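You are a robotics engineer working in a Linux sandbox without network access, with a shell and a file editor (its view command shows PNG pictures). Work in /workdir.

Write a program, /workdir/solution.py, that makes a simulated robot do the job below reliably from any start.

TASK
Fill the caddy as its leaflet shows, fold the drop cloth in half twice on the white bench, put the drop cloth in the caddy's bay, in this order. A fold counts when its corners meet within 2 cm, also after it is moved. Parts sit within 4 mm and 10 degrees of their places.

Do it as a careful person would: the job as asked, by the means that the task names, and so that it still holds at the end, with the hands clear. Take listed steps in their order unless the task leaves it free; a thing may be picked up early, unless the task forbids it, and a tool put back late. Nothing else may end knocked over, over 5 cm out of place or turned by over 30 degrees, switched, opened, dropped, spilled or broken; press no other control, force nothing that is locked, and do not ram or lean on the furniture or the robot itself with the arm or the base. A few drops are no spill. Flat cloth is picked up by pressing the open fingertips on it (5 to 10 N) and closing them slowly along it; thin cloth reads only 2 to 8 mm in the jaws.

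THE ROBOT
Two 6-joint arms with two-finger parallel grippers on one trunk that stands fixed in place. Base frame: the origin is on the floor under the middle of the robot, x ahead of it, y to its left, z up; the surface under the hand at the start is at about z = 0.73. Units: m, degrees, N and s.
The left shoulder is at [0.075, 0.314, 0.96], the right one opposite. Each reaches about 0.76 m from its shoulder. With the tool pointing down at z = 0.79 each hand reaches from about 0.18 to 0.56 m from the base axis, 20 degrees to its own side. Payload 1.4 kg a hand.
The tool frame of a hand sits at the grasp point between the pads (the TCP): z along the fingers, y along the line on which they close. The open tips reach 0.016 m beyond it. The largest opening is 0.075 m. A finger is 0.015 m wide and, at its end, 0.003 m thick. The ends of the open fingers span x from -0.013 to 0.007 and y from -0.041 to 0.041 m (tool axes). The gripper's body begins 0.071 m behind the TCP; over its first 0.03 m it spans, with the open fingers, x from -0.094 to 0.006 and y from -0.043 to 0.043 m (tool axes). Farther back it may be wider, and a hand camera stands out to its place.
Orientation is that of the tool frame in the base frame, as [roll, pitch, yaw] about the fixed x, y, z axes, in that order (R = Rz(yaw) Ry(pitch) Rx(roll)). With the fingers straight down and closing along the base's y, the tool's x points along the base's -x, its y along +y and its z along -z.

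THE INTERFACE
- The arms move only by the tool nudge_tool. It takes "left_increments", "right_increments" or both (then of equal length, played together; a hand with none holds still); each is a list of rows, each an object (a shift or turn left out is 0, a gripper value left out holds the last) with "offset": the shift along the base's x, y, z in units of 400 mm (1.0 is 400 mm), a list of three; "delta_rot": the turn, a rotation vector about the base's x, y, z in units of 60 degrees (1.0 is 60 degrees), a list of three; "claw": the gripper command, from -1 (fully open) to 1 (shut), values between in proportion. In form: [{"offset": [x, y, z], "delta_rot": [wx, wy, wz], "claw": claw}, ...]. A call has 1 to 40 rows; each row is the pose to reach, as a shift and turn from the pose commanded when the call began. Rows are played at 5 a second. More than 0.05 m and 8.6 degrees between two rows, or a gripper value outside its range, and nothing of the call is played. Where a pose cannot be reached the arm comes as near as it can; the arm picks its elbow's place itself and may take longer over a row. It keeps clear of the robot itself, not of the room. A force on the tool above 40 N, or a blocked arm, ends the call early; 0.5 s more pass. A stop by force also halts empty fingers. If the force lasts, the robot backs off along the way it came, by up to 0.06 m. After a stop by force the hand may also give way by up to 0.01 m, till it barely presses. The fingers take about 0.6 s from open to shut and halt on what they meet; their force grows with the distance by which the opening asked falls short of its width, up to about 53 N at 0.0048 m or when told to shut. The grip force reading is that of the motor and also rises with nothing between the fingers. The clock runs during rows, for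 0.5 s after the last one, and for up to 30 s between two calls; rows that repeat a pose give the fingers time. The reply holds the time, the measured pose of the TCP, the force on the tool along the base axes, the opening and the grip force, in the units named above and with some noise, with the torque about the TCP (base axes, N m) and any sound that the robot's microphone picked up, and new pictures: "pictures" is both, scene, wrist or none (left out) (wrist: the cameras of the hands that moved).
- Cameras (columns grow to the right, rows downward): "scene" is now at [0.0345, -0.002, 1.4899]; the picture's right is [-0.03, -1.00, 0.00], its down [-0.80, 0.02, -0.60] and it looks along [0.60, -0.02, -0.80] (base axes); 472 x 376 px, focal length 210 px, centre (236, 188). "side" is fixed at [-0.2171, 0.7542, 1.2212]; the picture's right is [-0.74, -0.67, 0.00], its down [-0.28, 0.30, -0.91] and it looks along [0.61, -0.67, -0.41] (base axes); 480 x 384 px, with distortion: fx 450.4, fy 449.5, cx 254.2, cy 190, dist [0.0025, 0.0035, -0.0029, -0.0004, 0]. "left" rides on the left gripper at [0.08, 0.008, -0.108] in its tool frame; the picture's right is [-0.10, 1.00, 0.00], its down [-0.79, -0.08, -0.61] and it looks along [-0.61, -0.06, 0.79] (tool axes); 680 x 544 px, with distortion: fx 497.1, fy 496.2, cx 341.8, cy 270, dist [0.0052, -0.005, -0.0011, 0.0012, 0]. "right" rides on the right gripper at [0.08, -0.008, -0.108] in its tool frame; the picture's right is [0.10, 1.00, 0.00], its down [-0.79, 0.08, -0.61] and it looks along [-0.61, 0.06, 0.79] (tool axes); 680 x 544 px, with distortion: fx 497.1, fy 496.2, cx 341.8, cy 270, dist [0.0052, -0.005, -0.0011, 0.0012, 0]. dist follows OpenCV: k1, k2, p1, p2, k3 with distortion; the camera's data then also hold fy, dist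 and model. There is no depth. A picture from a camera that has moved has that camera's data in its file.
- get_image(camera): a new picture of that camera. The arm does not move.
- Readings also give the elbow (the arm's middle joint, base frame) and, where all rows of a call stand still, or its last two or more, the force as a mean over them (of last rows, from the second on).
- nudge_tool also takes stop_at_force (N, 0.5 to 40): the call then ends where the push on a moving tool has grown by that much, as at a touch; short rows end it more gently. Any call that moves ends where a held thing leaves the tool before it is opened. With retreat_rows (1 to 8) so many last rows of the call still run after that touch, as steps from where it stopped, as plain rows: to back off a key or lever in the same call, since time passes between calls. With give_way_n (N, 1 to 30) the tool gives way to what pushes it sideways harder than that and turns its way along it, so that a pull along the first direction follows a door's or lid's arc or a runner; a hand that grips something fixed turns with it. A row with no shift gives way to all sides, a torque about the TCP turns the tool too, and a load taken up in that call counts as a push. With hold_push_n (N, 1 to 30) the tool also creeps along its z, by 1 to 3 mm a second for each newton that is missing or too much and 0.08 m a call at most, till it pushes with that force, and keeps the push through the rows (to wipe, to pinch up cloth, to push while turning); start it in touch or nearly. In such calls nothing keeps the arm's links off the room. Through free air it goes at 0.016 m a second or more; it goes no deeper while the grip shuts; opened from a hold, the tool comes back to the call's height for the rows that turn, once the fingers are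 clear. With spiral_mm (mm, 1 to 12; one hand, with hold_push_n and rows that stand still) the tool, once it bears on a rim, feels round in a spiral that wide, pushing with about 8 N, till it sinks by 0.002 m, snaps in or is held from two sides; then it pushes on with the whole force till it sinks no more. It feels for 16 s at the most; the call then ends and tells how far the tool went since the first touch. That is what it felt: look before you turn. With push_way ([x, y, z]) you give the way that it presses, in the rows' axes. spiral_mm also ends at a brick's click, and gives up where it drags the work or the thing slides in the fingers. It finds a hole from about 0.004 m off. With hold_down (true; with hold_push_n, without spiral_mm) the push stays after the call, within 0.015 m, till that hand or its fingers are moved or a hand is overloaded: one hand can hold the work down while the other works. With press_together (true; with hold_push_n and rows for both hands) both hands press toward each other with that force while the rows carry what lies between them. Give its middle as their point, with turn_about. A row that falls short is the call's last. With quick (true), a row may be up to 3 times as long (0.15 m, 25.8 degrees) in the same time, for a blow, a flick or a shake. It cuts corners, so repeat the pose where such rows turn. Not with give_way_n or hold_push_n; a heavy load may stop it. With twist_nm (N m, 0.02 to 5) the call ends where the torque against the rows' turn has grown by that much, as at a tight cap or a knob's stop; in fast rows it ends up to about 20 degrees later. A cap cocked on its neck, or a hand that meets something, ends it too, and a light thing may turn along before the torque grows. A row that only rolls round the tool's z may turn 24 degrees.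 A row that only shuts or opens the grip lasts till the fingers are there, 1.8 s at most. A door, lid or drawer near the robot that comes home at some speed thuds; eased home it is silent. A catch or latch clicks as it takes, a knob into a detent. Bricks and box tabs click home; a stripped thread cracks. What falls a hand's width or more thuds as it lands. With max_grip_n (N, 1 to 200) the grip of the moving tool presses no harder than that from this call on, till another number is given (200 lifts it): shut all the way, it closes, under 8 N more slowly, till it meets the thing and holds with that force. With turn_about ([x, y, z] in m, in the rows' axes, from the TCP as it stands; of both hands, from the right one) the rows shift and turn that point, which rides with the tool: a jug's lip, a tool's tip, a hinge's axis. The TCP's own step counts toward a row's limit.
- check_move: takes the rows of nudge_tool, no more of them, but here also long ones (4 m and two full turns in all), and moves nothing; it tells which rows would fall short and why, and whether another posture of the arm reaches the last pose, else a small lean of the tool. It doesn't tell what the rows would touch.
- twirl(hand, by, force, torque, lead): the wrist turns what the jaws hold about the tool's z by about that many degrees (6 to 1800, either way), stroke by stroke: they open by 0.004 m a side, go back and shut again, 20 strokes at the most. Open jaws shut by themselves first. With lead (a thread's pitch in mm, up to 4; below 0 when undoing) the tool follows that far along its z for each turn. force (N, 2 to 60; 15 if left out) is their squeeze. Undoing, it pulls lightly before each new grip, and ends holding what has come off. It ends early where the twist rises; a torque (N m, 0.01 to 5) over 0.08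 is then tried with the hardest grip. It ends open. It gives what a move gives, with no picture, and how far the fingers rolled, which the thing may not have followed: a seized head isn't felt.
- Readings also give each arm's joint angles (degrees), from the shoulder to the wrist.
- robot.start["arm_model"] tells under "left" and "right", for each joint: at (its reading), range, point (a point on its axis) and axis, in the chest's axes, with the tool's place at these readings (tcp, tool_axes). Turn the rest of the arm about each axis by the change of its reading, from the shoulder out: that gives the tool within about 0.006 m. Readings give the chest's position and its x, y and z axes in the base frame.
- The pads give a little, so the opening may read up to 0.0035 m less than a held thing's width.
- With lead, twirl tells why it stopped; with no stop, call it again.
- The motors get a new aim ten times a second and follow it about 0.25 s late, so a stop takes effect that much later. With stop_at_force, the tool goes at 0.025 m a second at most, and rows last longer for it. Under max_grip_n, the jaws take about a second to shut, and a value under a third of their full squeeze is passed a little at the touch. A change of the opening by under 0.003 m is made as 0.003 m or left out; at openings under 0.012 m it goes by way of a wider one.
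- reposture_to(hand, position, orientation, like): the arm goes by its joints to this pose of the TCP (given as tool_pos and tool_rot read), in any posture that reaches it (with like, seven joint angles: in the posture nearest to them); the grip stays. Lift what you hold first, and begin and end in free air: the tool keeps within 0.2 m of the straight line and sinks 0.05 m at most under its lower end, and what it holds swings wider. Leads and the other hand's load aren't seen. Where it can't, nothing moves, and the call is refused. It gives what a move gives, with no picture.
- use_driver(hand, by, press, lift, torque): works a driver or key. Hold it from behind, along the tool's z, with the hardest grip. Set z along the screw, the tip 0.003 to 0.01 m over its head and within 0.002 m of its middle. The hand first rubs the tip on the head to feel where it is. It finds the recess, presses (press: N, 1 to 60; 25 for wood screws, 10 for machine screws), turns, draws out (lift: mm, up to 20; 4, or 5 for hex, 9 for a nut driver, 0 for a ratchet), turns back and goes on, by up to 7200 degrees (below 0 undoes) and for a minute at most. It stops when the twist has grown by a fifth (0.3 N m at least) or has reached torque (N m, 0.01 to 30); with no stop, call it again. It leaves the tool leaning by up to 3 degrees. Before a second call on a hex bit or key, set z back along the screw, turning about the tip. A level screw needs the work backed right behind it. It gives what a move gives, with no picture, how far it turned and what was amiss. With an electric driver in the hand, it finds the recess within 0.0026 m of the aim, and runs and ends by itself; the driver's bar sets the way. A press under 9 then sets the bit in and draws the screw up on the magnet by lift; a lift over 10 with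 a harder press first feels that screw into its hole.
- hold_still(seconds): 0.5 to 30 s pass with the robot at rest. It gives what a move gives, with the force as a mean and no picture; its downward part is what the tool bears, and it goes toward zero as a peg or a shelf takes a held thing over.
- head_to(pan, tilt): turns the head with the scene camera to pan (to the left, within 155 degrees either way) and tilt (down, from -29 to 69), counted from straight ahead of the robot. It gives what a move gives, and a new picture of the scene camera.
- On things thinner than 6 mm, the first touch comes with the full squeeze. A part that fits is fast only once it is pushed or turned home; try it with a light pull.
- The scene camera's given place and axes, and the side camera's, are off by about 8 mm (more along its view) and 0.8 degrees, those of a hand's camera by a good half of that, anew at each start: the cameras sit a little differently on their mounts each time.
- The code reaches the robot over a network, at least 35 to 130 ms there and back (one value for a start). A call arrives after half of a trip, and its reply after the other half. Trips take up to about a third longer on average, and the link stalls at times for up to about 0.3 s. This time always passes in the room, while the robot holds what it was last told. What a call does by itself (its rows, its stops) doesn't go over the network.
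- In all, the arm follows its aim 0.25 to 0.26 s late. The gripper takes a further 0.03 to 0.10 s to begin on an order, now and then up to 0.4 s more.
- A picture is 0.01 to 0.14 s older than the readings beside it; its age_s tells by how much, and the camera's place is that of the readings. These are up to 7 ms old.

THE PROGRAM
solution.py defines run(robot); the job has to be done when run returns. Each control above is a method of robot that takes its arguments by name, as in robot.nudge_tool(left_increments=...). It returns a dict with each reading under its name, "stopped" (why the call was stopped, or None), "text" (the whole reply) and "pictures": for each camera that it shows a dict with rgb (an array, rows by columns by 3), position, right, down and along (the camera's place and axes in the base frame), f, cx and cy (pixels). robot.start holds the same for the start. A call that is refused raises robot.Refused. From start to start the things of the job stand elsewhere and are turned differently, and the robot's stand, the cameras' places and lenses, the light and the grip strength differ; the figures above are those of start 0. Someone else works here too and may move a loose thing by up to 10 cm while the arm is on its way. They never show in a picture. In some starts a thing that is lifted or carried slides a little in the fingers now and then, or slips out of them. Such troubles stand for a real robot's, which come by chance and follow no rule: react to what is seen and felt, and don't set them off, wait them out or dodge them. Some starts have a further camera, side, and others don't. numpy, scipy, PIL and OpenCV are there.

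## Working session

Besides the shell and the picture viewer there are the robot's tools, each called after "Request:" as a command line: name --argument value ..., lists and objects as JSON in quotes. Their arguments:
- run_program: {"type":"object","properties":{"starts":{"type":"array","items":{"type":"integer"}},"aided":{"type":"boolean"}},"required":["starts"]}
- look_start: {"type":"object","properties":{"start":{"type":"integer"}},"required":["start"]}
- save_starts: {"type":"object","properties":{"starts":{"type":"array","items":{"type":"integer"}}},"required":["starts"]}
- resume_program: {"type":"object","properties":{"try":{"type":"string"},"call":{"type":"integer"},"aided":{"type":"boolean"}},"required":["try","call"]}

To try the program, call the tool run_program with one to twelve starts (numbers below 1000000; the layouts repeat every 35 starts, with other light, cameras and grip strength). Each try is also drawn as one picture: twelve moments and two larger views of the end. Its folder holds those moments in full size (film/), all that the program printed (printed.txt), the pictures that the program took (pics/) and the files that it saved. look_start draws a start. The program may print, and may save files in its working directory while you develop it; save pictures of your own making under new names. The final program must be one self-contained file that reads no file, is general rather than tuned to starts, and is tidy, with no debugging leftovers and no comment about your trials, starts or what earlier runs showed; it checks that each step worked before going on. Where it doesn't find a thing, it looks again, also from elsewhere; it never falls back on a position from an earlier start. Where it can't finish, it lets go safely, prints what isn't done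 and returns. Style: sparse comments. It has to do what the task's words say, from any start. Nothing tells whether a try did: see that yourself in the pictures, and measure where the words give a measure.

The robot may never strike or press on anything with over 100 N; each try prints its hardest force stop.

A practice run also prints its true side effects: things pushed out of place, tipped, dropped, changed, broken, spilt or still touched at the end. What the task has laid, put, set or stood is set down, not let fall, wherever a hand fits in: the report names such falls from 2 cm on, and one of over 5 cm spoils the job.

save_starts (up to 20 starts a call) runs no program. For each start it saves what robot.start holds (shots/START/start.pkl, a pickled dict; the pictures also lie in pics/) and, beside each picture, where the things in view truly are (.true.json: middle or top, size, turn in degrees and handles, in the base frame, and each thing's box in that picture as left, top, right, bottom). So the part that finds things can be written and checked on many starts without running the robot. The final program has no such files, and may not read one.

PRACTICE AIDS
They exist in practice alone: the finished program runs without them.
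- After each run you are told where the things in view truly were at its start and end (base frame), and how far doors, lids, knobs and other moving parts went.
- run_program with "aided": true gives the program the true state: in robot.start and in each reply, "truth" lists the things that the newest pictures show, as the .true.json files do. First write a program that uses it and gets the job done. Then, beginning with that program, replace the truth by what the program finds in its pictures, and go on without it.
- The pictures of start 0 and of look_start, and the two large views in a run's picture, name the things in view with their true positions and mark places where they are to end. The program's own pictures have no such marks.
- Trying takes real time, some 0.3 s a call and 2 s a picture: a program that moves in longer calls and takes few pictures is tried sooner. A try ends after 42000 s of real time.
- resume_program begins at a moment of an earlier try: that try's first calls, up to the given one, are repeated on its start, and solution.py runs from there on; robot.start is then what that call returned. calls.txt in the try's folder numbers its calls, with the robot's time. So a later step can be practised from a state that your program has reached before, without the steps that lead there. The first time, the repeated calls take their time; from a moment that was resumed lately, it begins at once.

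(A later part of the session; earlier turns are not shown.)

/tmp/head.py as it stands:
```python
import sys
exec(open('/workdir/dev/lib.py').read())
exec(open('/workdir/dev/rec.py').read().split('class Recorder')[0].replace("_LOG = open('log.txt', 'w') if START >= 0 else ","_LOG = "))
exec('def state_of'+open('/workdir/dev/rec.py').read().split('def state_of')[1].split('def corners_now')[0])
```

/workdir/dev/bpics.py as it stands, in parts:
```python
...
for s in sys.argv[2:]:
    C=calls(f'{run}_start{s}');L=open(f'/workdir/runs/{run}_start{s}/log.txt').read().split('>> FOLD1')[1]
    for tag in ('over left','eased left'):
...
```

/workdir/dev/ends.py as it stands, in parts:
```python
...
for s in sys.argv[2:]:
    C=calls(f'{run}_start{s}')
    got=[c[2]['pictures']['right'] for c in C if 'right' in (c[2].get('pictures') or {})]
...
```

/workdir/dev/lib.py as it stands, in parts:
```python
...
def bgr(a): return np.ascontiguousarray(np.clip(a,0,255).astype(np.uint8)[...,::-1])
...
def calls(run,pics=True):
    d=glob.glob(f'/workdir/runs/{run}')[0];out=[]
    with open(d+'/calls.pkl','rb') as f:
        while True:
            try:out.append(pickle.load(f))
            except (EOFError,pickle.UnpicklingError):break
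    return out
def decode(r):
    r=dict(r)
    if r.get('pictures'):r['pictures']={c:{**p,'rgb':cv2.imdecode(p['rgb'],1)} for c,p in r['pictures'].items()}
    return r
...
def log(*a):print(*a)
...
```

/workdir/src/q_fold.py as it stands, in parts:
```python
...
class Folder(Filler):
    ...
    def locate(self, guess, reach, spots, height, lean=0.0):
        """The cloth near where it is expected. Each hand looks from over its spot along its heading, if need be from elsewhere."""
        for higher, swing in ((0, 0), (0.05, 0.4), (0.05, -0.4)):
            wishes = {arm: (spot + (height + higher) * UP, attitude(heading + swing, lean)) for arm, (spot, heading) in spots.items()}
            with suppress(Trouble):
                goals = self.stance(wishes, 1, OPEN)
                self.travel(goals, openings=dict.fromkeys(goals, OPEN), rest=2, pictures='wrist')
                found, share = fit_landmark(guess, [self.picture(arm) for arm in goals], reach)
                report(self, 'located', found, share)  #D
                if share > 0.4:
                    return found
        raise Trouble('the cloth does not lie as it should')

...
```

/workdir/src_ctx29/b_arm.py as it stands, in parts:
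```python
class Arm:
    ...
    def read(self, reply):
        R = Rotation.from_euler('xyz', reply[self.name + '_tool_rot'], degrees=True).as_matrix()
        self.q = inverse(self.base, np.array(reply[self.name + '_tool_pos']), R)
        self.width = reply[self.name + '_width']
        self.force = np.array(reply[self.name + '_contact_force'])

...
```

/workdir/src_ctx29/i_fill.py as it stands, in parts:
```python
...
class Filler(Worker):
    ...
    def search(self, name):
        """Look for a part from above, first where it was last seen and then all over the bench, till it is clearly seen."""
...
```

Request:
run_program --starts '[1,2,12,18,16,10,6,9,14,7,13,8]' --aided true

```text
start 1: the program ran to its end; ended at 168 s after 99 calls; force stops 0; side effects: drop cloth is still touched; picture: runs/040_start1/film.png
truly, at the start (base frame, m): paint caddy middle [0.388, -0.405, 0.748], turned -81.0 degrees; red paint pot middle [0.282, 0.275, 0.764], turned -7.0 degrees; yellow paint pot middle [0.55, 0.272, 0.745], turned 87.0 degrees; green paint pot middle [0.23, 0.196, 0.764], turned 110.0 degrees; blue paint pot middle [0.359, 0.35, 0.752], turned -53.0 degrees; black paint pot middle [0.302, 0.342, 0.752], turned 129.0 degrees; stencil brush middle [0.475, 0.298, 0.791], turned -90.0 degrees; stencil brush middle [0.475, 0.246, 0.791], turned -90.0 degrees; stencil brush middle [0.475, 0.194, 0.791], turned -90.0 degrees; drop cloth middle [0.395, -0.02, 0.731], its own corners [[0.195, 0.127, 0.731], [0.197, -0.168, 0.731], [0.593, -0.166, 0.731], [0.593, 0.125, 0.731]], 99% lying open; white bench top [0.495, -0.27, 0.73], turned -90.0 degrees; caddy's bay top [0.442, -0.397, 0.736], turned -81.0 degrees; brown project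 board middle [0.37, 0.245, 0.745], turned -90.0 degrees; paint caddy leaflet middle [0.714, -0.039, 0.863], turned -90.0 degrees
truly, at the end (base frame, m): paint caddy middle [0.388, -0.405, 0.748], turned -81.0 degrees; red paint pot middle [0.282, 0.275, 0.764], turned -7.0 degrees; yellow paint pot middle [0.55, 0.272, 0.745], turned 87.0 degrees; green paint pot middle [0.23, 0.196, 0.764], turned 110.0 degrees; blue paint pot middle [0.359, 0.35, 0.752], turned -53.0 degrees; black paint pot middle [0.302, 0.342, 0.752], turned 129.0 degrees; stencil brush middle [0.475, 0.298, 0.791], turned -90.0 degrees; stencil brush middle [0.475, 0.246, 0.791], turned -90.0 degrees; stencil brush middle [0.475, 0.194, 0.791], turned -90.0 degrees; drop cloth middle [0.346, -0.183, 0.802], its own corners [[0.393, -0.053, 0.733], [0.306, -0.278, 0.764], [0.305, -0.286, 0.767], [0.395, -0.06, 0.731]], 21% lying open; white bench top [0.495, -0.27, 0.73], turned -90.0 degrees; caddy's bay top [0.442, -0.397, 0.736], turned -81.0 degrees; paint caddy leaflet middle [0.714, -0.039, 0.863], turned -90.0 degrees; brown project board middle [0.37, 0.245, 0.745], turned -90.0 degrees
ERR

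start 2: the program ran to its end; ended at 191 s after 122 calls; force stops 0; side effects: drop cloth is still touched; picture: runs/040_start2/film.png
truly, at the start (base frame, m): paint caddy middle [0.532, -0.352, 0.748], turned -73.0 degrees; red paint pot middle [0.638, 0.333, 0.745], turned 95.0 degrees; yellow paint pot middle [0.51, 0.31, 0.764], turned 71.0 degrees; green paint pot middle [0.354, 0.388, 0.745], turned 7.0 degrees; blue paint pot middle [0.295, 0.261, 0.752], turned -104.0 degrees; white paint pot middle [0.542, 0.205, 0.752], turned -159.0 degrees; black paint pot middle [0.552, 0.422, 0.752], turned 22.0 degrees; stencil brush middle [0.557, 0.351, 0.791], turned -84.0 degrees; stencil brush middle [0.563, 0.3, 0.791], turned -84.0 degrees; stencil brush middle [0.568, 0.248, 0.791], turned -84.0 degrees; drop cloth middle [0.445, 0.03, 0.731], its own corners [[0.245, 0.177, 0.731], [0.247, -0.118, 0.731], [0.643, -0.116, 0.731], [0.643, 0.175, 0.731]], 99% lying open; white bench top [0.545, -0.22, 0.73], turned -90.0 degrees; caddy's bay top [0.585, -0.336, 0.736], turned -73.0 degrees; brown project board middle [0.459, 0.288, 0.745], turned -84.0 degrees
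truly, at the end (base frame, m): paint caddy middle [0.532, -0.352, 0.748], turned -73.0 degrees; red paint pot middle [0.638, 0.333, 0.745], turned 95.0 degrees; yellow paint pot middle [0.51, 0.31, 0.764], turned 71.0 degrees; green paint pot middle [0.354, 0.388, 0.745], turned 7.0 degrees; blue paint pot middle [0.295, 0.261, 0.752], turned -104.0 degrees; white paint pot middle [0.542, 0.205, 0.752], turned -159.0 degrees; black paint pot middle [0.552, 0.422, 0.752], turned 22.0 degrees; stencil brush middle [0.557, 0.351, 0.791], turned -84.0 degrees; stencil brush middle [0.563, 0.3, 0.791], turned -84.0 degrees; stencil brush middle [0.568, 0.248, 0.791], turned -84.0 degrees; drop cloth middle [0.376, -0.143, 0.795], its own corners [[0.421, -0.009, 0.733], [0.319, -0.235, 0.756], [0.315, -0.245, 0.76], [0.424, -0.015, 0.731]], 24% lying open; white bench top [0.545, -0.22, 0.73], turned -90.0 degrees; caddy's bay top [0.585, -0.336, 0.736], turned -73.0 degrees; paint caddy leaflet middle [0.76, 0.082, 0.863], turned -90.0 degrees; brown project board middle [0.459, 0.288, 0.745], turned -84.0 degrees
ERR

start 12: the program ran to its end; ended at 252 s after 133 calls; force stops 0; side effects: none; picture: runs/040_start12/film.png
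truly, at the start (base frame, m): paint caddy middle [0.463, -0.342, 0.748], turned -95.0 degrees; red paint pot middle [0.3, 0.4, 0.752], turned 131.0 degrees; yellow paint pot middle [0.246, 0.281, 0.764], turned 99.0 degrees; green paint pot middle [0.268, 0.222, 0.764], turned -112.0 degrees; blue paint pot middle [0.575, 0.367, 0.752], turned 54.0 degrees; white paint pot middle [0.485, 0.413, 0.752], turned -81.0 degrees; black paint pot middle [0.553, 0.236, 0.752], turned -104.0 degrees; stencil brush middle [0.487, 0.341, 0.791], turned -87.0 degrees; stencil brush middle [0.49, 0.289, 0.791], turned -87.0 degrees; stencil brush middle [0.493, 0.237, 0.791], turned -87.0 degrees; drop cloth middle [0.445, 0.03, 0.731], its own corners [[0.245, 0.177, 0.731], [0.247, -0.118, 0.731], [0.643, -0.116, 0.731], [0.643, 0.175, 0.731]], 99% lying open; white bench top [0.545, -0.22, 0.73], turned -90.0 degrees; caddy's bay top [0.518, -0.347, 0.736], turned -95.0 degrees; brown project board middle [0.385, 0.283, 0.745], turned -87.0 degrees
truly, at the end (base frame, m): paint caddy middle [0.463, -0.342, 0.748], turned -95.0 degrees; red paint pot middle [0.3, 0.4, 0.752], turned 131.0 degrees; yellow paint pot middle [0.246, 0.281, 0.764], turned 99.0 degrees; green paint pot middle [0.268, 0.222, 0.764], turned -112.0 degrees; blue paint pot middle [0.575, 0.367, 0.752], turned 54.0 degrees; white paint pot middle [0.485, 0.413, 0.752], turned -81.0 degrees; black paint pot middle [0.553, 0.236, 0.752], turned -104.0 degrees; stencil brush middle [0.487, 0.341, 0.791], turned -87.0 degrees; stencil brush middle [0.49, 0.289, 0.791], turned -87.0 degrees; stencil brush middle [0.493, 0.237, 0.791], turned -87.0 degrees; drop cloth middle [0.507, -0.354, 0.745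], its own corners [[0.414, -0.374, 0.739], [0.415, -0.428, 0.739], [0.417, -0.43, 0.737], [0.426, -0.375, 0.737]], 25% lying open; white bench top [0.545, -0.22, 0.73], turned -90.0 degrees; caddy's bay top [0.518, -0.347, 0.736], turned -95.0 degrees

start 18: the program ran to its end; ended at 163 s after 96 calls; force stops 0; side effects: drop cloth is still touched; picture: runs/040_start18/film.png
truly, at the start (base frame, m): paint caddy middle [0.55, -0.425, 0.748], turned 172.0 degrees; red paint pot middle [0.39, 0.203, 0.752], turned -174.0 degrees; yellow paint pot middle [0.358, 0.411, 0.745], turned -4.0 degrees; green paint pot middle [0.613, 0.23, 0.752], turned 85.0 degrees; blue paint pot middle [0.571, 0.407, 0.752], turned -103.0 degrees; white paint pot middle [0.479, 0.429, 0.752], turned -103.0 degrees; black paint pot middle [0.508, 0.265, 0.764], turned 114.0 degrees; stencil brush middle [0.55, 0.352, 0.791], turned -90.0 degrees; stencil brush middle [0.55, 0.3, 0.791], turned -90.0 degrees; stencil brush middle [0.55, 0.248, 0.791], turned -90.0 degrees; drop cloth middle [0.495, 0.03, 0.731], its own corners [[0.295, 0.177, 0.731], [0.297, -0.118, 0.731], [0.693, -0.116, 0.731], [0.693, 0.175, 0.731]], 99% lying open; white bench top [0.595, -0.22, 0.73], turned -90.0 degrees; caddy's bay top [0.542, -0.479, 0.736], turned 172.0 degrees; brown project board middle [0.445, 0.3, 0.745], turned -90.0 degrees
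truly, at the end (base frame, m): paint caddy middle [0.55, -0.425, 0.748], turned 172.0 degrees; red paint pot middle [0.39, 0.203, 0.752], turned -174.0 degrees; yellow paint pot middle [0.358, 0.411, 0.745], turned -4.0 degrees; green paint pot middle [0.613, 0.23, 0.752], turned 85.0 degrees; blue paint pot middle [0.571, 0.407, 0.752], turned -103.0 degrees; white paint pot middle [0.479, 0.429, 0.752], turned -103.0 degrees; black paint pot middle [0.508, 0.265, 0.764], turned 114.0 degrees; stencil brush middle [0.55, 0.352, 0.791], turned -90.0 degrees; stencil brush middle [0.55, 0.3, 0.791], turned -90.0 degrees; stencil brush middle [0.55, 0.248, 0.791], turned -90.0 degrees; drop cloth middle [0.411, -0.151, 0.796], its own corners [[0.44, -0.014, 0.733], [0.364, -0.253, 0.762], [0.372, -0.256, 0.764], [0.446, -0.019, 0.731]], 24% lying open; white bench top [0.595, -0.22, 0.73], turned -90.0 degrees; caddy's bay top [0.542, -0.479, 0.736], turned 172.0 degrees; paint caddy leaflet middle [0.808, -0.02, 0.863], turned -88.0 degrees; brown project board middle [0.445, 0.3, 0.745], turned -90.0 degrees
ERR

start 16: the program ran to its end; ended at 330 s after 193 calls; force stops 0; side effects: drop cloth is still touched; picture: runs/040_start16/film.png
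truly, at the start (base frame, m): paint caddy middle [0.483, -0.393, 0.748], turned 79.0 degrees; red paint pot middle [0.581, 0.352, 0.752], turned 19.0 degrees; yellow paint pot middle [0.272, 0.334, 0.752], turned 32.0 degrees; green paint pot middle [0.412, 0.368, 0.752], turned 144.0 degrees; blue paint pot middle [0.596, 0.193, 0.752], turned -18.0 degrees; white paint pot middle [0.401, 0.254, 0.764], turned 37.0 degrees; black paint pot middle [0.237, 0.202, 0.764], turned -17.0 degrees; stencil brush middle [0.474, 0.279, 0.791], turned -95.0 degrees; stencil brush middle [0.47, 0.227, 0.791], turned -95.0 degrees; stencil brush middle [0.466, 0.176, 0.791], turned -95.0 degrees; drop cloth middle [0.445, -0.02, 0.731], its own corners [[0.245, 0.127, 0.731], [0.247, -0.168, 0.731], [0.643, -0.166, 0.731], [0.643, 0.125, 0.731]], 99% lying open; white bench top [0.545, -0.27, 0.73], turned -90.0 degrees; caddy's bay top [0.429, -0.383, 0.736], turned 79.0 degrees; brown project board middle [0.365, 0.236, 0.745], turned -95.0 degrees
truly, at the end (base frame, m): paint caddy middle [0.483, -0.393, 0.748], turned 79.0 degrees; red paint pot middle [0.581, 0.352, 0.752], turned 19.0 degrees; yellow paint pot middle [0.272, 0.334, 0.752], turned 32.0 degrees; green paint pot middle [0.412, 0.368, 0.752], turned 144.0 degrees; blue paint pot middle [0.596, 0.193, 0.752], turned -18.0 degrees; white paint pot middle [0.401, 0.254, 0.764], turned 37.0 degrees; black paint pot middle [0.237, 0.202, 0.764], turned -17.0 degrees; stencil brush middle [0.474, 0.279, 0.791], turned -95.0 degrees; stencil brush middle [0.47, 0.227, 0.791], turned -95.0 degrees; stencil brush middle [0.466, 0.176, 0.791], turned -95.0 degrees; drop cloth middle [0.471, -0.016, 0.747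], its own corners [[0.339, -0.042, 0.733], [0.333, -0.047, 0.736], [0.486, -0.156, 0.733], [0.476, 0.004, 0.731]], 27% lying open; white bench top [0.545, -0.27, 0.73], turned -90.0 degrees; brown project board middle [0.365, 0.236, 0.745], turned -95.0 degrees; paint caddy leaflet middle [0.765, 0.046, 0.863], turned -85.0 degrees; tile collage leaflet middle [0.614, 0.03, 0.508], turned -90.0 degrees
ERR

start 10: the program ran to its end; ended at 308 s after 158 calls; force stops 0; side effects: drop cloth is still touched; picture: runs/040_start10/film.png
truly, at the start (base frame, m): paint caddy middle [0.422, -0.251, 0.748], turned -87.0 degrees; red paint pot middle [0.428, 0.433, 0.752], turned -69.0 degrees; yellow paint pot middle [0.332, 0.404, 0.752], turned 116.0 degrees; green paint pot middle [0.455, 0.204, 0.764], turned -52.0 degrees; blue paint pot middle [0.587, 0.3, 0.752], turned 168.0 degrees; white paint pot middle [0.597, 0.213, 0.745], turned 92.0 degrees; black paint pot middle [0.214, 0.221, 0.745], turned -87.0 degrees; stencil brush middle [0.509, 0.325, 0.791], turned -90.0 degrees; stencil brush middle [0.509, 0.273, 0.791], turned -90.0 degrees; stencil brush middle [0.51, 0.221, 0.791], turned -90.0 degrees; drop cloth middle [0.456, 0.039, 0.731], its own corners [[0.262, 0.194, 0.732], [0.252, -0.101, 0.731], [0.648, -0.114, 0.731], [0.661, 0.171, 0.734]], 100% lying open; caddy's bay top [0.477, -0.248, 0.736], turned -87.0 degrees; brown project board middle [0.404, 0.273, 0.745], turned -90.0 degrees
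truly, at the end (base frame, m): paint caddy middle [0.422, -0.251, 0.748], turned -87.0 degrees; red paint pot middle [0.428, 0.433, 0.752], turned -69.0 degrees; yellow paint pot middle [0.332, 0.404, 0.752], turned 116.0 degrees; green paint pot middle [0.455, 0.204, 0.764], turned -52.0 degrees; blue paint pot middle [0.587, 0.3, 0.752], turned 168.0 degrees; white paint pot middle [0.597, 0.213, 0.745], turned 92.0 degrees; black paint pot middle [0.214, 0.221, 0.745], turned -87.0 degrees; stencil brush middle [0.509, 0.325, 0.791], turned -90.0 degrees; stencil brush middle [0.509, 0.273, 0.791], turned -90.0 degrees; stencil brush middle [0.51, 0.221, 0.791], turned -90.0 degrees; drop cloth middle [0.493, -0.026, 0.804], its own corners [[0.616, 0.004, 0.777], [0.379, 0.031, 0.731], [0.367, -0.007, 0.733], [0.611, -0.018, 0.77]], 22% lying open; paint caddy leaflet middle [0.758, -0.036, 0.863], turned -86.0 degrees; brown project board middle [0.404, 0.273, 0.745], turned -90.0 degrees
ERR

start 6: the program ran to its end; ended at 259 s after 142 calls; force stops 0; side effects: none; picture: runs/040_start6/film.png
truly, at the start (base frame, m): paint caddy middle [0.516, -0.459, 0.748], turned -179.0 degrees; red paint pot middle [0.415, 0.311, 0.764], turned 32.0 degrees; yellow paint pot middle [0.267, 0.342, 0.752], turned 85.0 degrees; green paint pot middle [0.601, 0.346, 0.752], turned 9.0 degrees; blue paint pot middle [0.332, 0.358, 0.752], turned 160.0 degrees; white paint pot middle [0.623, 0.158, 0.752], turned -1.0 degrees; black paint pot middle [0.503, 0.158, 0.752], turned -47.0 degrees; stencil brush middle [0.55, 0.302, 0.791], turned -90.0 degrees; stencil brush middle [0.55, 0.25, 0.791], turned -90.0 degrees; stencil brush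 middle [0.55, 0.198, 0.791], turned -90.0 degrees; drop cloth middle [0.495, -0.02, 0.731], its own corners [[0.295, 0.127, 0.731], [0.297, -0.168, 0.731], [0.693, -0.166, 0.731], [0.693, 0.125, 0.731]], 99% lying open; white bench top [0.595, -0.27, 0.73], turned -90.0 degrees; caddy's bay top [0.517, -0.514, 0.736], turned -179.0 degrees; brown project board middle [0.445, 0.25, 0.745], turned -90.0 degrees
truly, at the end (base frame, m): paint caddy middle [0.516, -0.459, 0.748], turned -179.0 degrees; red paint pot middle [0.415, 0.311, 0.764], turned 32.0 degrees; yellow paint pot middle [0.267, 0.342, 0.752], turned 85.0 degrees; green paint pot middle [0.601, 0.346, 0.752], turned 9.0 degrees; blue paint pot middle [0.332, 0.358, 0.752], turned 160.0 degrees; white paint pot middle [0.623, 0.158, 0.752], turned -1.0 degrees; black paint pot middle [0.503, 0.158, 0.752], turned -47.0 degrees; stencil brush middle [0.55, 0.302, 0.791], turned -90.0 degrees; stencil brush middle [0.55, 0.25, 0.791], turned -90.0 degrees; stencil brush middle [0.55, 0.198, 0.791], turned -90.0 degrees; drop cloth middle [0.529, -0.512, 0.749], its own corners [[0.457, -0.437, 0.737], [0.459, -0.432, 0.742], [0.453, -0.436, 0.741], [0.455, -0.441, 0.738]], 19% lying open; white bench top [0.595, -0.27, 0.73], turned -90.0 degrees; caddy's bay top [0.517, -0.514, 0.736], turned -179.0 degrees

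start 9: the program ran to its end; ended at 270 s after 137 calls; force stops 0; side effects: none; picture: runs/040_start9/film.png
truly, at the start (base frame, m): paint caddy middle [0.49, -0.295, 0.748], turned -86.0 degrees; red paint pot middle [0.347, 0.365, 0.752], turned 75.0 degrees; yellow paint pot middle [0.593, 0.386, 0.752], turned -2.0 degrees; green paint pot middle [0.468, 0.301, 0.764], turned -62.0 degrees; blue paint pot middle [0.326, 0.205, 0.764], turned -33.0 degrees; white paint pot middle [0.629, 0.299, 0.752], turned -100.0 degrees; black paint pot middle [0.463, 0.361, 0.752], turned 148.0 degrees; stencil brush middle [0.55, 0.302, 0.791], turned -90.0 degrees; stencil brush middle [0.55, 0.25, 0.791], turned -90.0 degrees; stencil brush middle [0.55, 0.198, 0.791], turned -90.0 degrees; drop cloth middle [0.462, -0.002, 0.731], its own corners [[0.263, 0.145, 0.731], [0.264, -0.15, 0.731], [0.66, -0.148, 0.731], [0.66, 0.142, 0.731]], 99% lying open; white bench top [0.595, -0.27, 0.73], turned -90.0 degrees; caddy's bay top [0.544, -0.291, 0.736], turned -86.0 degrees; brown project board middle [0.445, 0.25, 0.745], turned -90.0 degrees
truly, at the end (base frame, m): paint caddy middle [0.49, -0.295, 0.748], turned -86.0 degrees; red paint pot middle [0.347, 0.365, 0.752], turned 75.0 degrees; yellow paint pot middle [0.593, 0.386, 0.752], turned -2.0 degrees; green paint pot middle [0.468, 0.301, 0.764], turned -62.0 degrees; blue paint pot middle [0.326, 0.205, 0.764], turned -33.0 degrees; white paint pot middle [0.629, 0.299, 0.752], turned -100.0 degrees; black paint pot middle [0.463, 0.361, 0.752], turned 148.0 degrees; stencil brush middle [0.55, 0.302, 0.791], turned -90.0 degrees; stencil brush middle [0.55, 0.25, 0.791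], turned -90.0 degrees; stencil brush middle [0.55, 0.198, 0.791], turned -90.0 degrees; drop cloth middle [0.663, -0.275, 0.756], its own corners [[0.601, -0.353, 0.737], [0.602, -0.352, 0.745], [0.602, -0.359, 0.746], [0.601, -0.356, 0.739]], 21% lying open; white bench top [0.595, -0.27, 0.73], turned -90.0 degrees; caddy's bay top [0.544, -0.291, 0.736], turned -86.0 degrees

start 14: the program ran to its end; ended at 252 s after 142 calls; force stops 0; side effects: none; picture: runs/040_start14/film.png
truly, at the start (base frame, m): paint caddy middle [0.502, -0.366, 0.748], turned -96.0 degrees; red paint pot middle [0.338, 0.191, 0.764], turned -164.0 degrees; yellow paint pot middle [0.357, 0.375, 0.752], turned -160.0 degrees; green paint pot middle [0.474, 0.369, 0.745], turned -177.0 degrees; blue paint pot middle [0.278, 0.241, 0.752], turned 84.0 degrees; white paint pot middle [0.271, 0.317, 0.752], turned 160.0 degrees; black paint pot middle [0.643, 0.275, 0.752], turned -2.0 degrees; stencil brush middle [0.55, 0.302, 0.791], turned -90.0 degrees; stencil brush middle [0.55, 0.25, 0.791], turned -90.0 degrees; stencil brush middle [0.55, 0.198, 0.791], turned -90.0 degrees; drop cloth middle [0.495, -0.02, 0.731], its own corners [[0.295, 0.127, 0.731], [0.297, -0.168, 0.731], [0.693, -0.166, 0.731], [0.693, 0.125, 0.731]], 99% lying open; white bench top [0.595, -0.27, 0.73], turned -90.0 degrees; caddy's bay top [0.557, -0.371, 0.736], turned -96.0 degrees; brown project board middle [0.445, 0.25, 0.745], turned -90.0 degrees
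truly, at the end (base frame, m): paint caddy middle [0.502, -0.366, 0.748], turned -96.0 degrees; red paint pot middle [0.338, 0.191, 0.764], turned -164.0 degrees; yellow paint pot middle [0.357, 0.375, 0.752], turned -160.0 degrees; green paint pot middle [0.474, 0.369, 0.745], turned -177.0 degrees; blue paint pot middle [0.278, 0.241, 0.752], turned 84.0 degrees; white paint pot middle [0.271, 0.317, 0.752], turned 160.0 degrees; black paint pot middle [0.643, 0.275, 0.752], turned -2.0 degrees; stencil brush middle [0.55, 0.302, 0.791], turned -90.0 degrees; stencil brush middle [0.55, 0.25, 0.791], turned -90.0 degrees; stencil brush middle [0.55, 0.198, 0.791], turned -90.0 degrees; drop cloth middle [0.547, -0.356, 0.745], its own corners [[0.46, -0.426, 0.737], [0.46, -0.427, 0.742], [0.462, -0.433, 0.742], [0.465, -0.434, 0.739]], 25% lying open; white bench top [0.595, -0.27, 0.73], turned -90.0 degrees; caddy's bay top [0.557, -0.371, 0.736], turned -96.0 degrees

start 7: the program ran to its end; ended at 239 s after 152 calls; force stops 0; side effects: drop cloth is still touched; picture: runs/040_start7/film.png
truly, at the start (base frame, m): paint caddy middle [0.419, -0.316, 0.748], turned -94.0 degrees; red paint pot middle [0.333, 0.286, 0.764], turned 71.0 degrees; yellow paint pot middle [0.566, 0.276, 0.752], turned 147.0 degrees; green paint pot middle [0.38, 0.372, 0.752], turned 52.0 degrees; blue paint pot middle [0.483, 0.399, 0.752], turned -45.0 degrees; white paint pot middle [0.235, 0.415, 0.752], turned -143.0 degrees; black paint pot middle [0.268, 0.224, 0.764], turned -127.0 degrees; stencil brush middle [0.469, 0.334, 0.791], turned -85.0 degrees; stencil brush middle [0.474, 0.283, 0.791], turned -85.0 degrees; stencil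 brush middle [0.479, 0.231, 0.791], turned -85.0 degrees; drop cloth middle [0.431, 0.046, 0.732], its own corners [[0.24, 0.199, 0.75], [0.226, -0.092, 0.731], [0.623, -0.109, 0.731], [0.635, 0.181, 0.731]], 100% lying open; white bench top [0.545, -0.22, 0.73], turned -90.0 degrees; caddy's bay top [0.474, -0.319, 0.736], turned -94.0 degrees; brown project board middle [0.369, 0.273, 0.745], turned -85.0 degrees
truly, at the end (base frame, m): paint caddy middle [0.419, -0.316, 0.748], turned -94.0 degrees; red paint pot middle [0.333, 0.286, 0.764], turned 71.0 degrees; yellow paint pot middle [0.566, 0.276, 0.752], turned 147.0 degrees; green paint pot middle [0.38, 0.372, 0.752], turned 52.0 degrees; blue paint pot middle [0.483, 0.399, 0.752], turned -45.0 degrees; white paint pot middle [0.235, 0.415, 0.752], turned -143.0 degrees; black paint pot middle [0.268, 0.224, 0.764], turned -127.0 degrees; stencil brush middle [0.469, 0.334, 0.791], turned -85.0 degrees; stencil brush middle [0.474, 0.283, 0.791], turned -85.0 degrees; stencil brush middle [0.479, 0.231, 0.791], turned -85.0 degrees; drop cloth middle [0.472, 0.009, 0.75], its own corners [[0.353, 0.024, 0.74], [0.347, -0.019, 0.74], [0.418, -0.106, 0.737], [0.424, 0.043, 0.731]], 23% lying open; white bench top [0.545, -0.22, 0.73], turned -90.0 degrees; brown project board middle [0.369, 0.273, 0.745], turned -85.0 degrees; paint caddy leaflet middle [0.763, 0.074, 0.863], turned -93.0 degrees; tile collage leaflet middle [0.614, 0.08, 0.508], turned -90.0 degrees
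ERR

start 13: the program ran to its end; ended at 184 s after 99 calls; force stops 0; side effects: none; picture: runs/040_start13/film.png
truly, at the start (base frame, m): paint caddy middle [0.467, -0.285, 0.748], turned -172.0 degrees; red paint pot middle [0.314, 0.478, 0.752], turned 119.0 degrees; yellow paint pot middle [0.387, 0.371, 0.764], turned -169.0 degrees; green paint pot middle [0.574, 0.453, 0.752], turned -55.0 degrees; blue paint pot middle [0.566, 0.374, 0.752], turned -176.0 degrees; white paint pot middle [0.475, 0.53, 0.752], turned -91.0 degrees; black paint pot middle [0.427, 0.317, 0.764], turned -116.0 degrees; stencil brush middle [0.486, 0.424, 0.791], turned -94.0 degrees; stencil brush middle [0.483, 0.372, 0.791], turned -94.0 degrees; stencil brush middle [0.479, 0.32, 0.791], turned -94.0 degrees; drop cloth middle [0.445, 0.13, 0.731], its own corners [[0.245, 0.277, 0.731], [0.247, -0.018, 0.731], [0.643, -0.016, 0.731], [0.643, 0.275, 0.731]], 99% lying open; white bench top [0.545, -0.12, 0.73], turned -90.0 degrees; caddy's bay top [0.474, -0.34, 0.736], turned -172.0 degrees; brown project board middle [0.378, 0.38, 0.745], turned -94.0 degrees
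truly, at the end (base frame, m): paint caddy middle [0.467, -0.285, 0.748], turned -172.0 degrees; red paint pot middle [0.314, 0.478, 0.752], turned 119.0 degrees; yellow paint pot middle [0.387, 0.371, 0.764], turned -169.0 degrees; green paint pot middle [0.574, 0.453, 0.752], turned -55.0 degrees; blue paint pot middle [0.566, 0.374, 0.752], turned -176.0 degrees; white paint pot middle [0.475, 0.53, 0.752], turned -91.0 degrees; black paint pot middle [0.427, 0.317, 0.764], turned -116.0 degrees; stencil brush middle [0.486, 0.424, 0.791], turned -94.0 degrees; stencil brush middle [0.483, 0.372, 0.791], turned -94.0 degrees; stencil brush middle [0.479, 0.32, 0.791], turned -94.0 degrees; drop cloth middle [0.394, 0.095, 0.732], its own corners [[0.435, 0.262, 0.733], [0.224, 0.072, 0.734], [0.224, 0.07, 0.732], [0.432, 0.261, 0.731]], 51% lying open; white bench top [0.545, -0.12, 0.73], turned -90.0 degrees; caddy's bay top [0.474, -0.34, 0.736], turned -172.0 degrees; paint caddy leaflet middle [0.769, 0.144, 0.863], turned -89.0 degrees; brown project board middle [0.378, 0.38, 0.745], turned -94.0 degrees
ERR

start 8: the program ran to its end; ended at 251 s after 131 calls; force stops 0; side effects: none; picture: runs/040_start8/film.png
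truly, at the start (base frame, m): paint caddy middle [0.437, -0.273, 0.748], turned -94.0 degrees; red paint pot middle [0.31, 0.425, 0.752], turned -180.0 degrees; yellow paint pot middle [0.407, 0.43, 0.752], turned 80.0 degrees; green paint pot middle [0.593, 0.278, 0.745], turned -83.0 degrees; blue paint pot middle [0.293, 0.256, 0.764], turned 173.0 degrees; white paint pot middle [0.55, 0.4, 0.752], turned -136.0 degrees; black paint pot middle [0.21, 0.289, 0.752], turned -1.0 degrees; stencil brush middle [0.515, 0.341, 0.791], turned -84.0 degrees; stencil brush middle [0.521, 0.29, 0.791], turned -84.0 degrees; stencil brush middle [0.526, 0.238, 0.791], turned -84.0 degrees; drop cloth middle [0.445, 0.049, 0.731], its own corners [[0.236, 0.182, 0.731], [0.257, -0.112, 0.731], [0.653, -0.083, 0.731], [0.632, 0.206, 0.731]], 100% lying open; caddy's bay top [0.492, -0.277, 0.736], turned -94.0 degrees; brown project board middle [0.416, 0.279, 0.745], turned -84.0 degrees
truly, at the end (base frame, m): paint caddy middle [0.437, -0.273, 0.748], turned -94.0 degrees; red paint pot middle [0.31, 0.425, 0.752], turned -180.0 degrees; yellow paint pot middle [0.407, 0.43, 0.752], turned 80.0 degrees; green paint pot middle [0.593, 0.278, 0.745], turned -83.0 degrees; blue paint pot middle [0.293, 0.256, 0.764], turned 173.0 degrees; white paint pot middle [0.55, 0.4, 0.752], turned -136.0 degrees; black paint pot middle [0.21, 0.289, 0.752], turned -1.0 degrees; stencil brush middle [0.515, 0.341, 0.791], turned -84.0 degrees; stencil brush middle [0.521, 0.29, 0.791], turned -84.0 degrees; stencil brush middle [0.526, 0.238, 0.791], turned -84.0 degrees; drop cloth middle [0.495, -0.264, 0.746], its own corners [[0.408, -0.326, 0.737], [0.403, -0.322, 0.744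], [0.406, -0.327, 0.741], [0.409, -0.326, 0.739]], 19% lying open; white bench top [0.545, -0.22, 0.73], turned -90.0 degrees; caddy's bay top [0.492, -0.277, 0.736], turned -94.0 degrees
```

```bash
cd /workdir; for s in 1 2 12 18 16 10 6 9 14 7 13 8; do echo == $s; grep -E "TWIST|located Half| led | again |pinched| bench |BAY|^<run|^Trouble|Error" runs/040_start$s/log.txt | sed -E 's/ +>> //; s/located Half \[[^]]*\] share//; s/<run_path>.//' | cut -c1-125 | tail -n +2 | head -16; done
```

```text
== 1
   TWIST -20
39 t76  0.83 [[2.4,1.6],[5.1,-1.7],[12.0,-4.0],[10.7,-0.5]] xo,e [7.6,-2.2]
81 t135 led w [2.6,43.2] moved [[-9,-18],[-11,20],[-11,19],[-9,-17]]
96 t158 again  w [0.0,2.2] 289 [[115,86,1],[-118,-79,1],[-117,-86,0],[119,79,-1]] z 1
   TWIST -20
    log('   TWIST %.0f' % np.degrees(twist)); return super().lay_half(cloth, twist)
Trouble: the cloth has slipped from the fingers
== 2
   TWIST -20
46 t88  0.87 [[5.0,2.7],[7.5,-1.0],[15.3,-3.8],[11.4,-0.3]] xo,e [7.1,-2.9]
104 t161 led w [2.2,42.6] moved [[-9,-21],[-5,19],[-2,7],[-3,-4]]
119 t183 again  w [0.0,1.7] 295 [[116,84,1],[-116,-72,1],[-121,-90,1],[120,79,-1]] z 1
   TWIST -20
    log('   TWIST %.0f' % np.degrees(twist)); return super().lay_half(cloth, twist)
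Trouble: the cloth has slipped from the fingers
== 12
   TWIST -20
44 t79  0.87 [[1.9,2.2],[3.3,-1.0],[7.7,-1.7],[15.5,2.2]] xo,e [9.0,-0.4]
79 t135 led w [4.4,43.2] moved [[-7,-16],[-9,19],[-9,18],[-8,-15]]
82 t139 led w [4.4,2.4] moved [[9,1],[11,-2],[10,-1],[7,0]]
86 t141 pinched w [4.4,2.4] moved [[0,0],[1,-1],[1,-1],[0,0]]
99 t174 bench  w [36.2,24.4] 17 [[1,7,-2],[-8,-1,2],[-1,-3,1],[9,-3,-1]] z 1
105 t180 again  w [3.4,24.4] 17 [[1,7,-2],[-8,-1,2],[-1,-3,2],[9,-3,-1]] z 1
130 t245 BAY 56 [[37,-100,9],[90,-94,9],[92,-92,7],[37,-88,7]]
== 18
   TWIST -20
38 t78  0.85 [[3.1,2.4],[7.3,-0.8],[15.8,-4.3],[8.0,-1.0]] xo,e [6.7,-3.4]
78 t133 led w [2.1,42.6] moved [[-9,-20],[-7,18],[-5,7],[-2,-7]]
93 t156 again  w [0.0,2.1] 298 [[118,82,1],[-119,-71,1],[-123,-90,1],[123,78,-1]] z 1
   TWIST -20
    log('   TWIST %.0f' % np.degrees(twist)); return super().lay_half(cloth, twist)
Trouble: the cloth has slipped from the fingers
== 16
   TWIST -20
43 t82  0.90 [[1.0,3.3],[1.7,0.1],[9.0,-6.7],[6.2,-3.1]] xo,e [6.3,-6.6]
55 t116 led w [2.5,43.1] moved [[-9,-21],[-9,18],[-4,5],[-4,-3]]
70 t142 again  w [2.0,2.0] 300 [[117,88,1],[-112,-76,1],[-119,-98,1],[115,85,-1]] z 1
   TWIST -20
82 t174  0.88 [[2.3,6.6],[1.1,3.6],[9.6,-6.7],[2.1,-3.4]] xo,e [4.2,-10.2]
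140 t255 led w [2.7,42.8] moved [[-9,-20],[-8,18],[-3,6],[-1,-4]]
143 t260 led w [2.7,2.0] moved [[9,0],[8,-1],[7,-1],[8,1]]
147 t263 pinched w [2.7,2.0] moved [[1,1],[0,-1],[-1,-1],[1,1]]
160 t287 bench  w [36.3,24.4] 185 [[-69,19,-1],[-75,10,1],[77,-94,1],[66,66,-1]] z 1
166 t293 again  w [2.0,24.4] 185 [[-69,19,-1],[-75,10,1],[77,-94,1],[66,66,-1]] z 1
Trouble: the fingers do not get all corners of the cloth
== 10
   TWIST -20
61 t115  0.91 [[-0.3,3.3],[5.0,-0.2],[11.7,-5.5],[1.0,-2.4]] xo,e [4.0,-5.5]
79 t143 led w [2.3,43.3] moved [[-17,-44],[-9,20],[-4,7],[-2,-4]]
94 t173 again  w [1.9,1.9] 296 [[127,50,1],[-126,-42,0],[-138,-58,1],[138,49,-1]] z 1
   TWIST -20
107 t212  0.91 [[-0.4,0.6],[4.7,2.2],[29.6,-8.2],[7.3,-6.9]] xo,e [16.3,-9.0]
140 t255 led w [2.3,42.9] moved [[-6,-12],[-13,24],[-3,5],[-6,-10]]
155 t283 again  w [1.9,0.0] 302 [[131,66,1],[-124,-42,-1],[-134,-81,2],[127,57,-1]] z 1
   TWIST -20
    log('   TWIST %.0f' % np.degrees(twist)); return super().lay_half(cloth, twist)
Trouble: the cloth has slipped from the fingers
== 6
   TWIST 24
57 t104  0.88 [[3.0,4.3],[5.4,0.3],[11.2,0.4],[8.9,4.5]] xo,e [5.8,0.1]
87 t145 led w [3.6,42.4] moved [[-12,-22],[-10,17],[-11,17],[-11,-19]]
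90 t149 led w [3.6,3.2] moved [[10,1],[9,-2],[8,-1],[9,1]]
94 t151 pinched w [3.4,3.2] moved [[2,1],[-2,-1],[-2,-1],[2,0]]
107 t182 bench  w [36.2,24.0] 14 [[1,8,-3],[-6,-3,3],[-1,-5,1],[6,-1,-2]] z 1
113 t188 again  w [2.8,24.0] 14 [[1,8,-3],[-6,-3,3],[-1,-4,1],[6,-1,-2]] z 1
139 t253 BAY 11 [[59,-77,7],[57,-82,12],[63,-78,11],[61,-73,8]]
== 9
   TWIST 24
48 t92  0.90 [[3.2,2.2],[6.0,-1.3],[6.5,-0.5],[7.4,3.2]] xo,e [2.3,0.9]
81 t142 led w [3.8,42.6] moved [[-13,-20],[-6,20],[-6,20],[-12,-18]]
84 t145 led w [3.8,1.9] moved [[7,3],[16,-1],[11,-1],[6,2]]
88 t148 pinched w [3.8,1.9] moved [[5,0],[-4,0],[-3,1],[3,1]]
101 t180 bench  w [36.5,23.7] 20 [[0,12,-2],[-2,-4,3],[1,-9,1],[2,1,-2]] z 1
107 t186 again  w [2.9,23.7] 18 [[0,11,-2],[-2,-4,3],[0,-7,2],[2,1,-2]] z 1
132 t253 BAY 11 [[80,-66,7],[79,-65,15],[86,-64,16],[83,-66,9]]
== 14
   TWIST 24
51 t89  0.88 [[3.8,2.4],[5.9,-1.4],[9.3,-0.1],[11.6,2.9]] xo,e [5.6,0.9]
88 t139 led w [3.1,42.7] moved [[-9,-19],[-10,20],[-10,18],[-9,-16]]
91 t147 led w [3.1,2.6] moved [[11,2],[12,-2],[11,-2],[9,1]]
95 t149 pinched w [3.1,2.6] moved [[0,0],[-1,-1],[0,0],[0,0]]
108 t178 bench  w [36.0,24.5] 17 [[-1,11,-3],[-3,-3,3],[0,-4,1],[5,-5,-2]] z 1
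114 t184 again  w [2.6,24.5] 18 [[-1,12,-2],[-3,-5,3],[-1,-3,1],[4,-4,-1]] z 1
139 t244 BAY 10 [[65,-90,7],[66,-90,12],[72,-87,12],[72,-84,9]]
== 7
   TWIST 24
44 t92  0.94 [[0.1,2.2],[1.9,0.0],[4.8,0.2],[6.4,3.2]] xo,e [4.6,0.6]
101 t166 led w [2.9,43.2] moved [[-8,-18],[-7,22],[-9,16],[-9,-15]]
104 t174 led w [2.9,2.2] moved [[12,1],[11,-3],[10,-1],[11,1]]
108 t176 pinched w [2.6,2.2] moved [[1,1],[-1,-4],[-1,-4],[2,1]]
121 t198 bench  w [36.5,24.0] 163 [[-24,56,-1],[-41,-8,-1],[30,-97,5],[34,50,-1]] z 1
127 t205 again  w [1.9,24.0] 163 [[-24,56,-1],[-41,-10,-1],[30,-97,5],[35,50,-1]] z 1
Trouble: the fingers do not get all corners of the cloth
== 13
   TWIST 24
43 t90  0.99 [[2.0,2.7],[4.1,-1.1],[6.3,-1.7],[5.0,1.4]] xo,e [2.5,-0.9]
81 t143 led w [2.5,42.5] moved [[-11,-21],[-9,19],[-10,18],[-10,-18]]
96 t170 again  w [0.0,0.0] 285 [[106,96,1],[-105,-94,2],[-105,-96,0],[103,95,-1]] z 1
   TWIST 36
    log('   TWIST %.0f' % np.degrees(twist)); return super().lay_half(cloth, twist)
Trouble: the cloth has slipped from the fingers
== 8
   TWIST 24
43 t82  0.87 [[3.1,1.7],[5.0,-2.2],[10.0,-2.9],[9.1,0.6]] xo,e [5.5,-0.9]
77 t132 led w [4.1,43.2] moved [[-9,-16],[-10,18],[-11,18],[-8,-15]]
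80 t141 led w [4.1,4.6] moved [[9,0],[8,-2],[7,0],[8,1]]
84 t144 pinched w [3.9,4.6] moved [[0,-3],[1,-1],[0,-2],[0,-3]]
97 t175 bench  w [35.7,23.7] 11 [[0,6,-3],[-4,0,2],[0,-4,1],[5,-3,-2]] z 1
103 t186 again  w [5.5,23.7] 11 [[0,5,-3],[-5,1,2],[0,-3,1],[5,-3,-2]] z 1
128 t244 BAY 9 [[56,-77,7],[52,-82,14],[57,-79,11],[56,-76,9]]
```

```bash
cd /workdir; cat > /tmp/v.py <<'E'
exec(open("/tmp/head.py").read())
import re
ims=[]
for run,s in (('040',7),('040',13),('040',1),('040',14),('040',6),('040',9),('040',8),('040',12),('039',3),('039',7),('039',13),('039',1)):
    L=open(f'runs/{run}_start{s}/log.txt').read().split('located Half')[1]
    m=re.search(r'>> (\d+) t\d+ led w (\S+)',L); n=int(m[1]); sets=re.findall(r'set l seen (\S+) read (\S+) F (\S+)',L[:m.start()])
    print(run,s,re.search(r'xo,e (\S+)',L)[1],m[2],sets[-1],len(sets), re.findall(r'set r seen (\S+)',L[:m.start()])[-1], re.search(r'closed left .* pitch (\S+) F (.*) w .* g (\S+)',L).groups())
    c=calls(f'{run}_start{s}')
    j=[i for i,(nn,k,r) in enumerate(c) if 'left' in (r.get('pictures') or {}) and i>n][0]
    im=bgr(decode(c[j][2])['pictures']['left']['rgb'])[130:290,290:490]; im=cv2.resize(im,None,fx=2,fy=2,interpolation=cv2.INTER_CUBIC); im=(255*(im/255.)**.7).astype(np.uint8); cv2.putText(im,f'{run} {s} {m[2]}',(5,20),0,.6,(0,0,255),2); ims.append(im)
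cv2.imwrite('/tmp/v.png',np.vstack([np.hstack(ims[i:i+4]) for i in (0,4,8)]))
E
OMP_NUM_THREADS=1 python /tmp/v.py; grep -E "carried|STATE" runs/040_start7/log.txt | tail -4 | cut -c1-150
```

```text
040 7 [4.6,0.6] [2.9,43.2] ('[-1.8,0.0,2.8]', '[-4.8,0.0,1.9]', '11') 6 [0.1,0.6,1.8] ('27.6', '[-1.1  1.9 12.1]', '9.3')
040 13 [2.5,-0.9] [2.5,42.5] ('[-0.9,0.8,3.0]', '[-0.3,1.2,0.2]', '9') 1 [1.5,0.1,1.7] ('27.3', '[ 0.7 -1.6 10.7]', '14.1')
040 1 [7.6,-2.2] [2.6,43.2] ('[-0.1,-0.5,2.9]', '[-2.3,0.8,2.2]', '10') 3 [0.9,-1.2,2.5] ('27.6', '[ 0.7  0.  10.5]', '16.1')
040 14 [5.6,0.9] [3.1,42.7] ('[-0.5,0.3,2.4]', '[-0.8,3.0,1.5]', '12') 3 [-0.8,-0.3,1.5] ('27.4', '[-2.6  0.8 11.5]', '60.8')
040 6 [5.8,0.1] [3.6,42.4] ('[1.5,-0.6,2.8]', '[-0.3,1.4,0.9]', '12') 1 [-1.0,1.0,2.0] ('27.5', '[-1.5  0.5 13.6]', '56.9')
040 9 [2.3,0.9] [3.8,42.6] ('[2.9,1.1,2.7]', '[1.0,5.9,1.8]', '11') 3 [-2.7,0.6,1.9] ('27.1', '[-1.4 -0.1 12.3]', '14.0')
040 8 [5.5,-0.9] [4.1,43.2] ('[-1.2,-0.4,2.6]', '[-3.9,-3.1,1.8]', '12') 3 [2.2,0.3,2.6] ('26.8', '[-1.6  1.3 16.5]', '46.9')
040 12 [9.0,-0.4] [4.4,43.2] ('[-0.3,0.3,2.5]', '[-3.7,2.7,1.8]', '11') 3 [-2.2,0.6,1.6] ('27.6', '[ 1.6  0.1 11.9]', '33.7')
039 3 [12.5,-0.0] [3.1,43.2] ('[0.3,-1.8,2.4]', '[-1.1,2.2,1.4]', '14') 5 [-1.0,1.1,2.9] ('26.8', '[ 1.2  0.2 12.7]', '37.4')
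039 7 [5.1,-0.9] [3.5,43.2] ('[3.0,-1.2,2.7]', '[-4.9,0.1,1.5]', '13') 3 [-0.4,0.4,2.2] ('27.8', '[-1.3  0.5 14.4]', '57.7')
039 13 [2.5,-0.9] [3.7,42.5] ('[-3.3,-1.3,2.7]', '[-8.2,2.6,-0.2]', '8') 4 [-0.5,-1.0,1.6] ('26.9', '[-0.9  0.8 11.6]', '50.2')
039 1 [3.3,-0.5] [3.2,43.2] ('[0.9,1.0,2.8]', '[-1.5,0.6,1.9]', '12') 6 [0.9,1.4,2.8] ('27.9', '[-0.3  1.7 11.6]', '54.9')
   >> 111 t181 carried 3 w [2.6,2.2] 135 [[-16,26,7],[-39,7,10],[-27,-57,-8],[82,23,-10]] z 1
   STATE 8 [165, -2, 1, 26, 0, -27, 4, -6]
   STATE 12 [168, -2, 5, 21, 27, -16, -2, -18]
   >> 115 t190 carried 12 w [2.6,2.2] 162 [[-24,56,-1],[-39,-9,-1],[30,-96,5],[33,50,-1]] z 1
```

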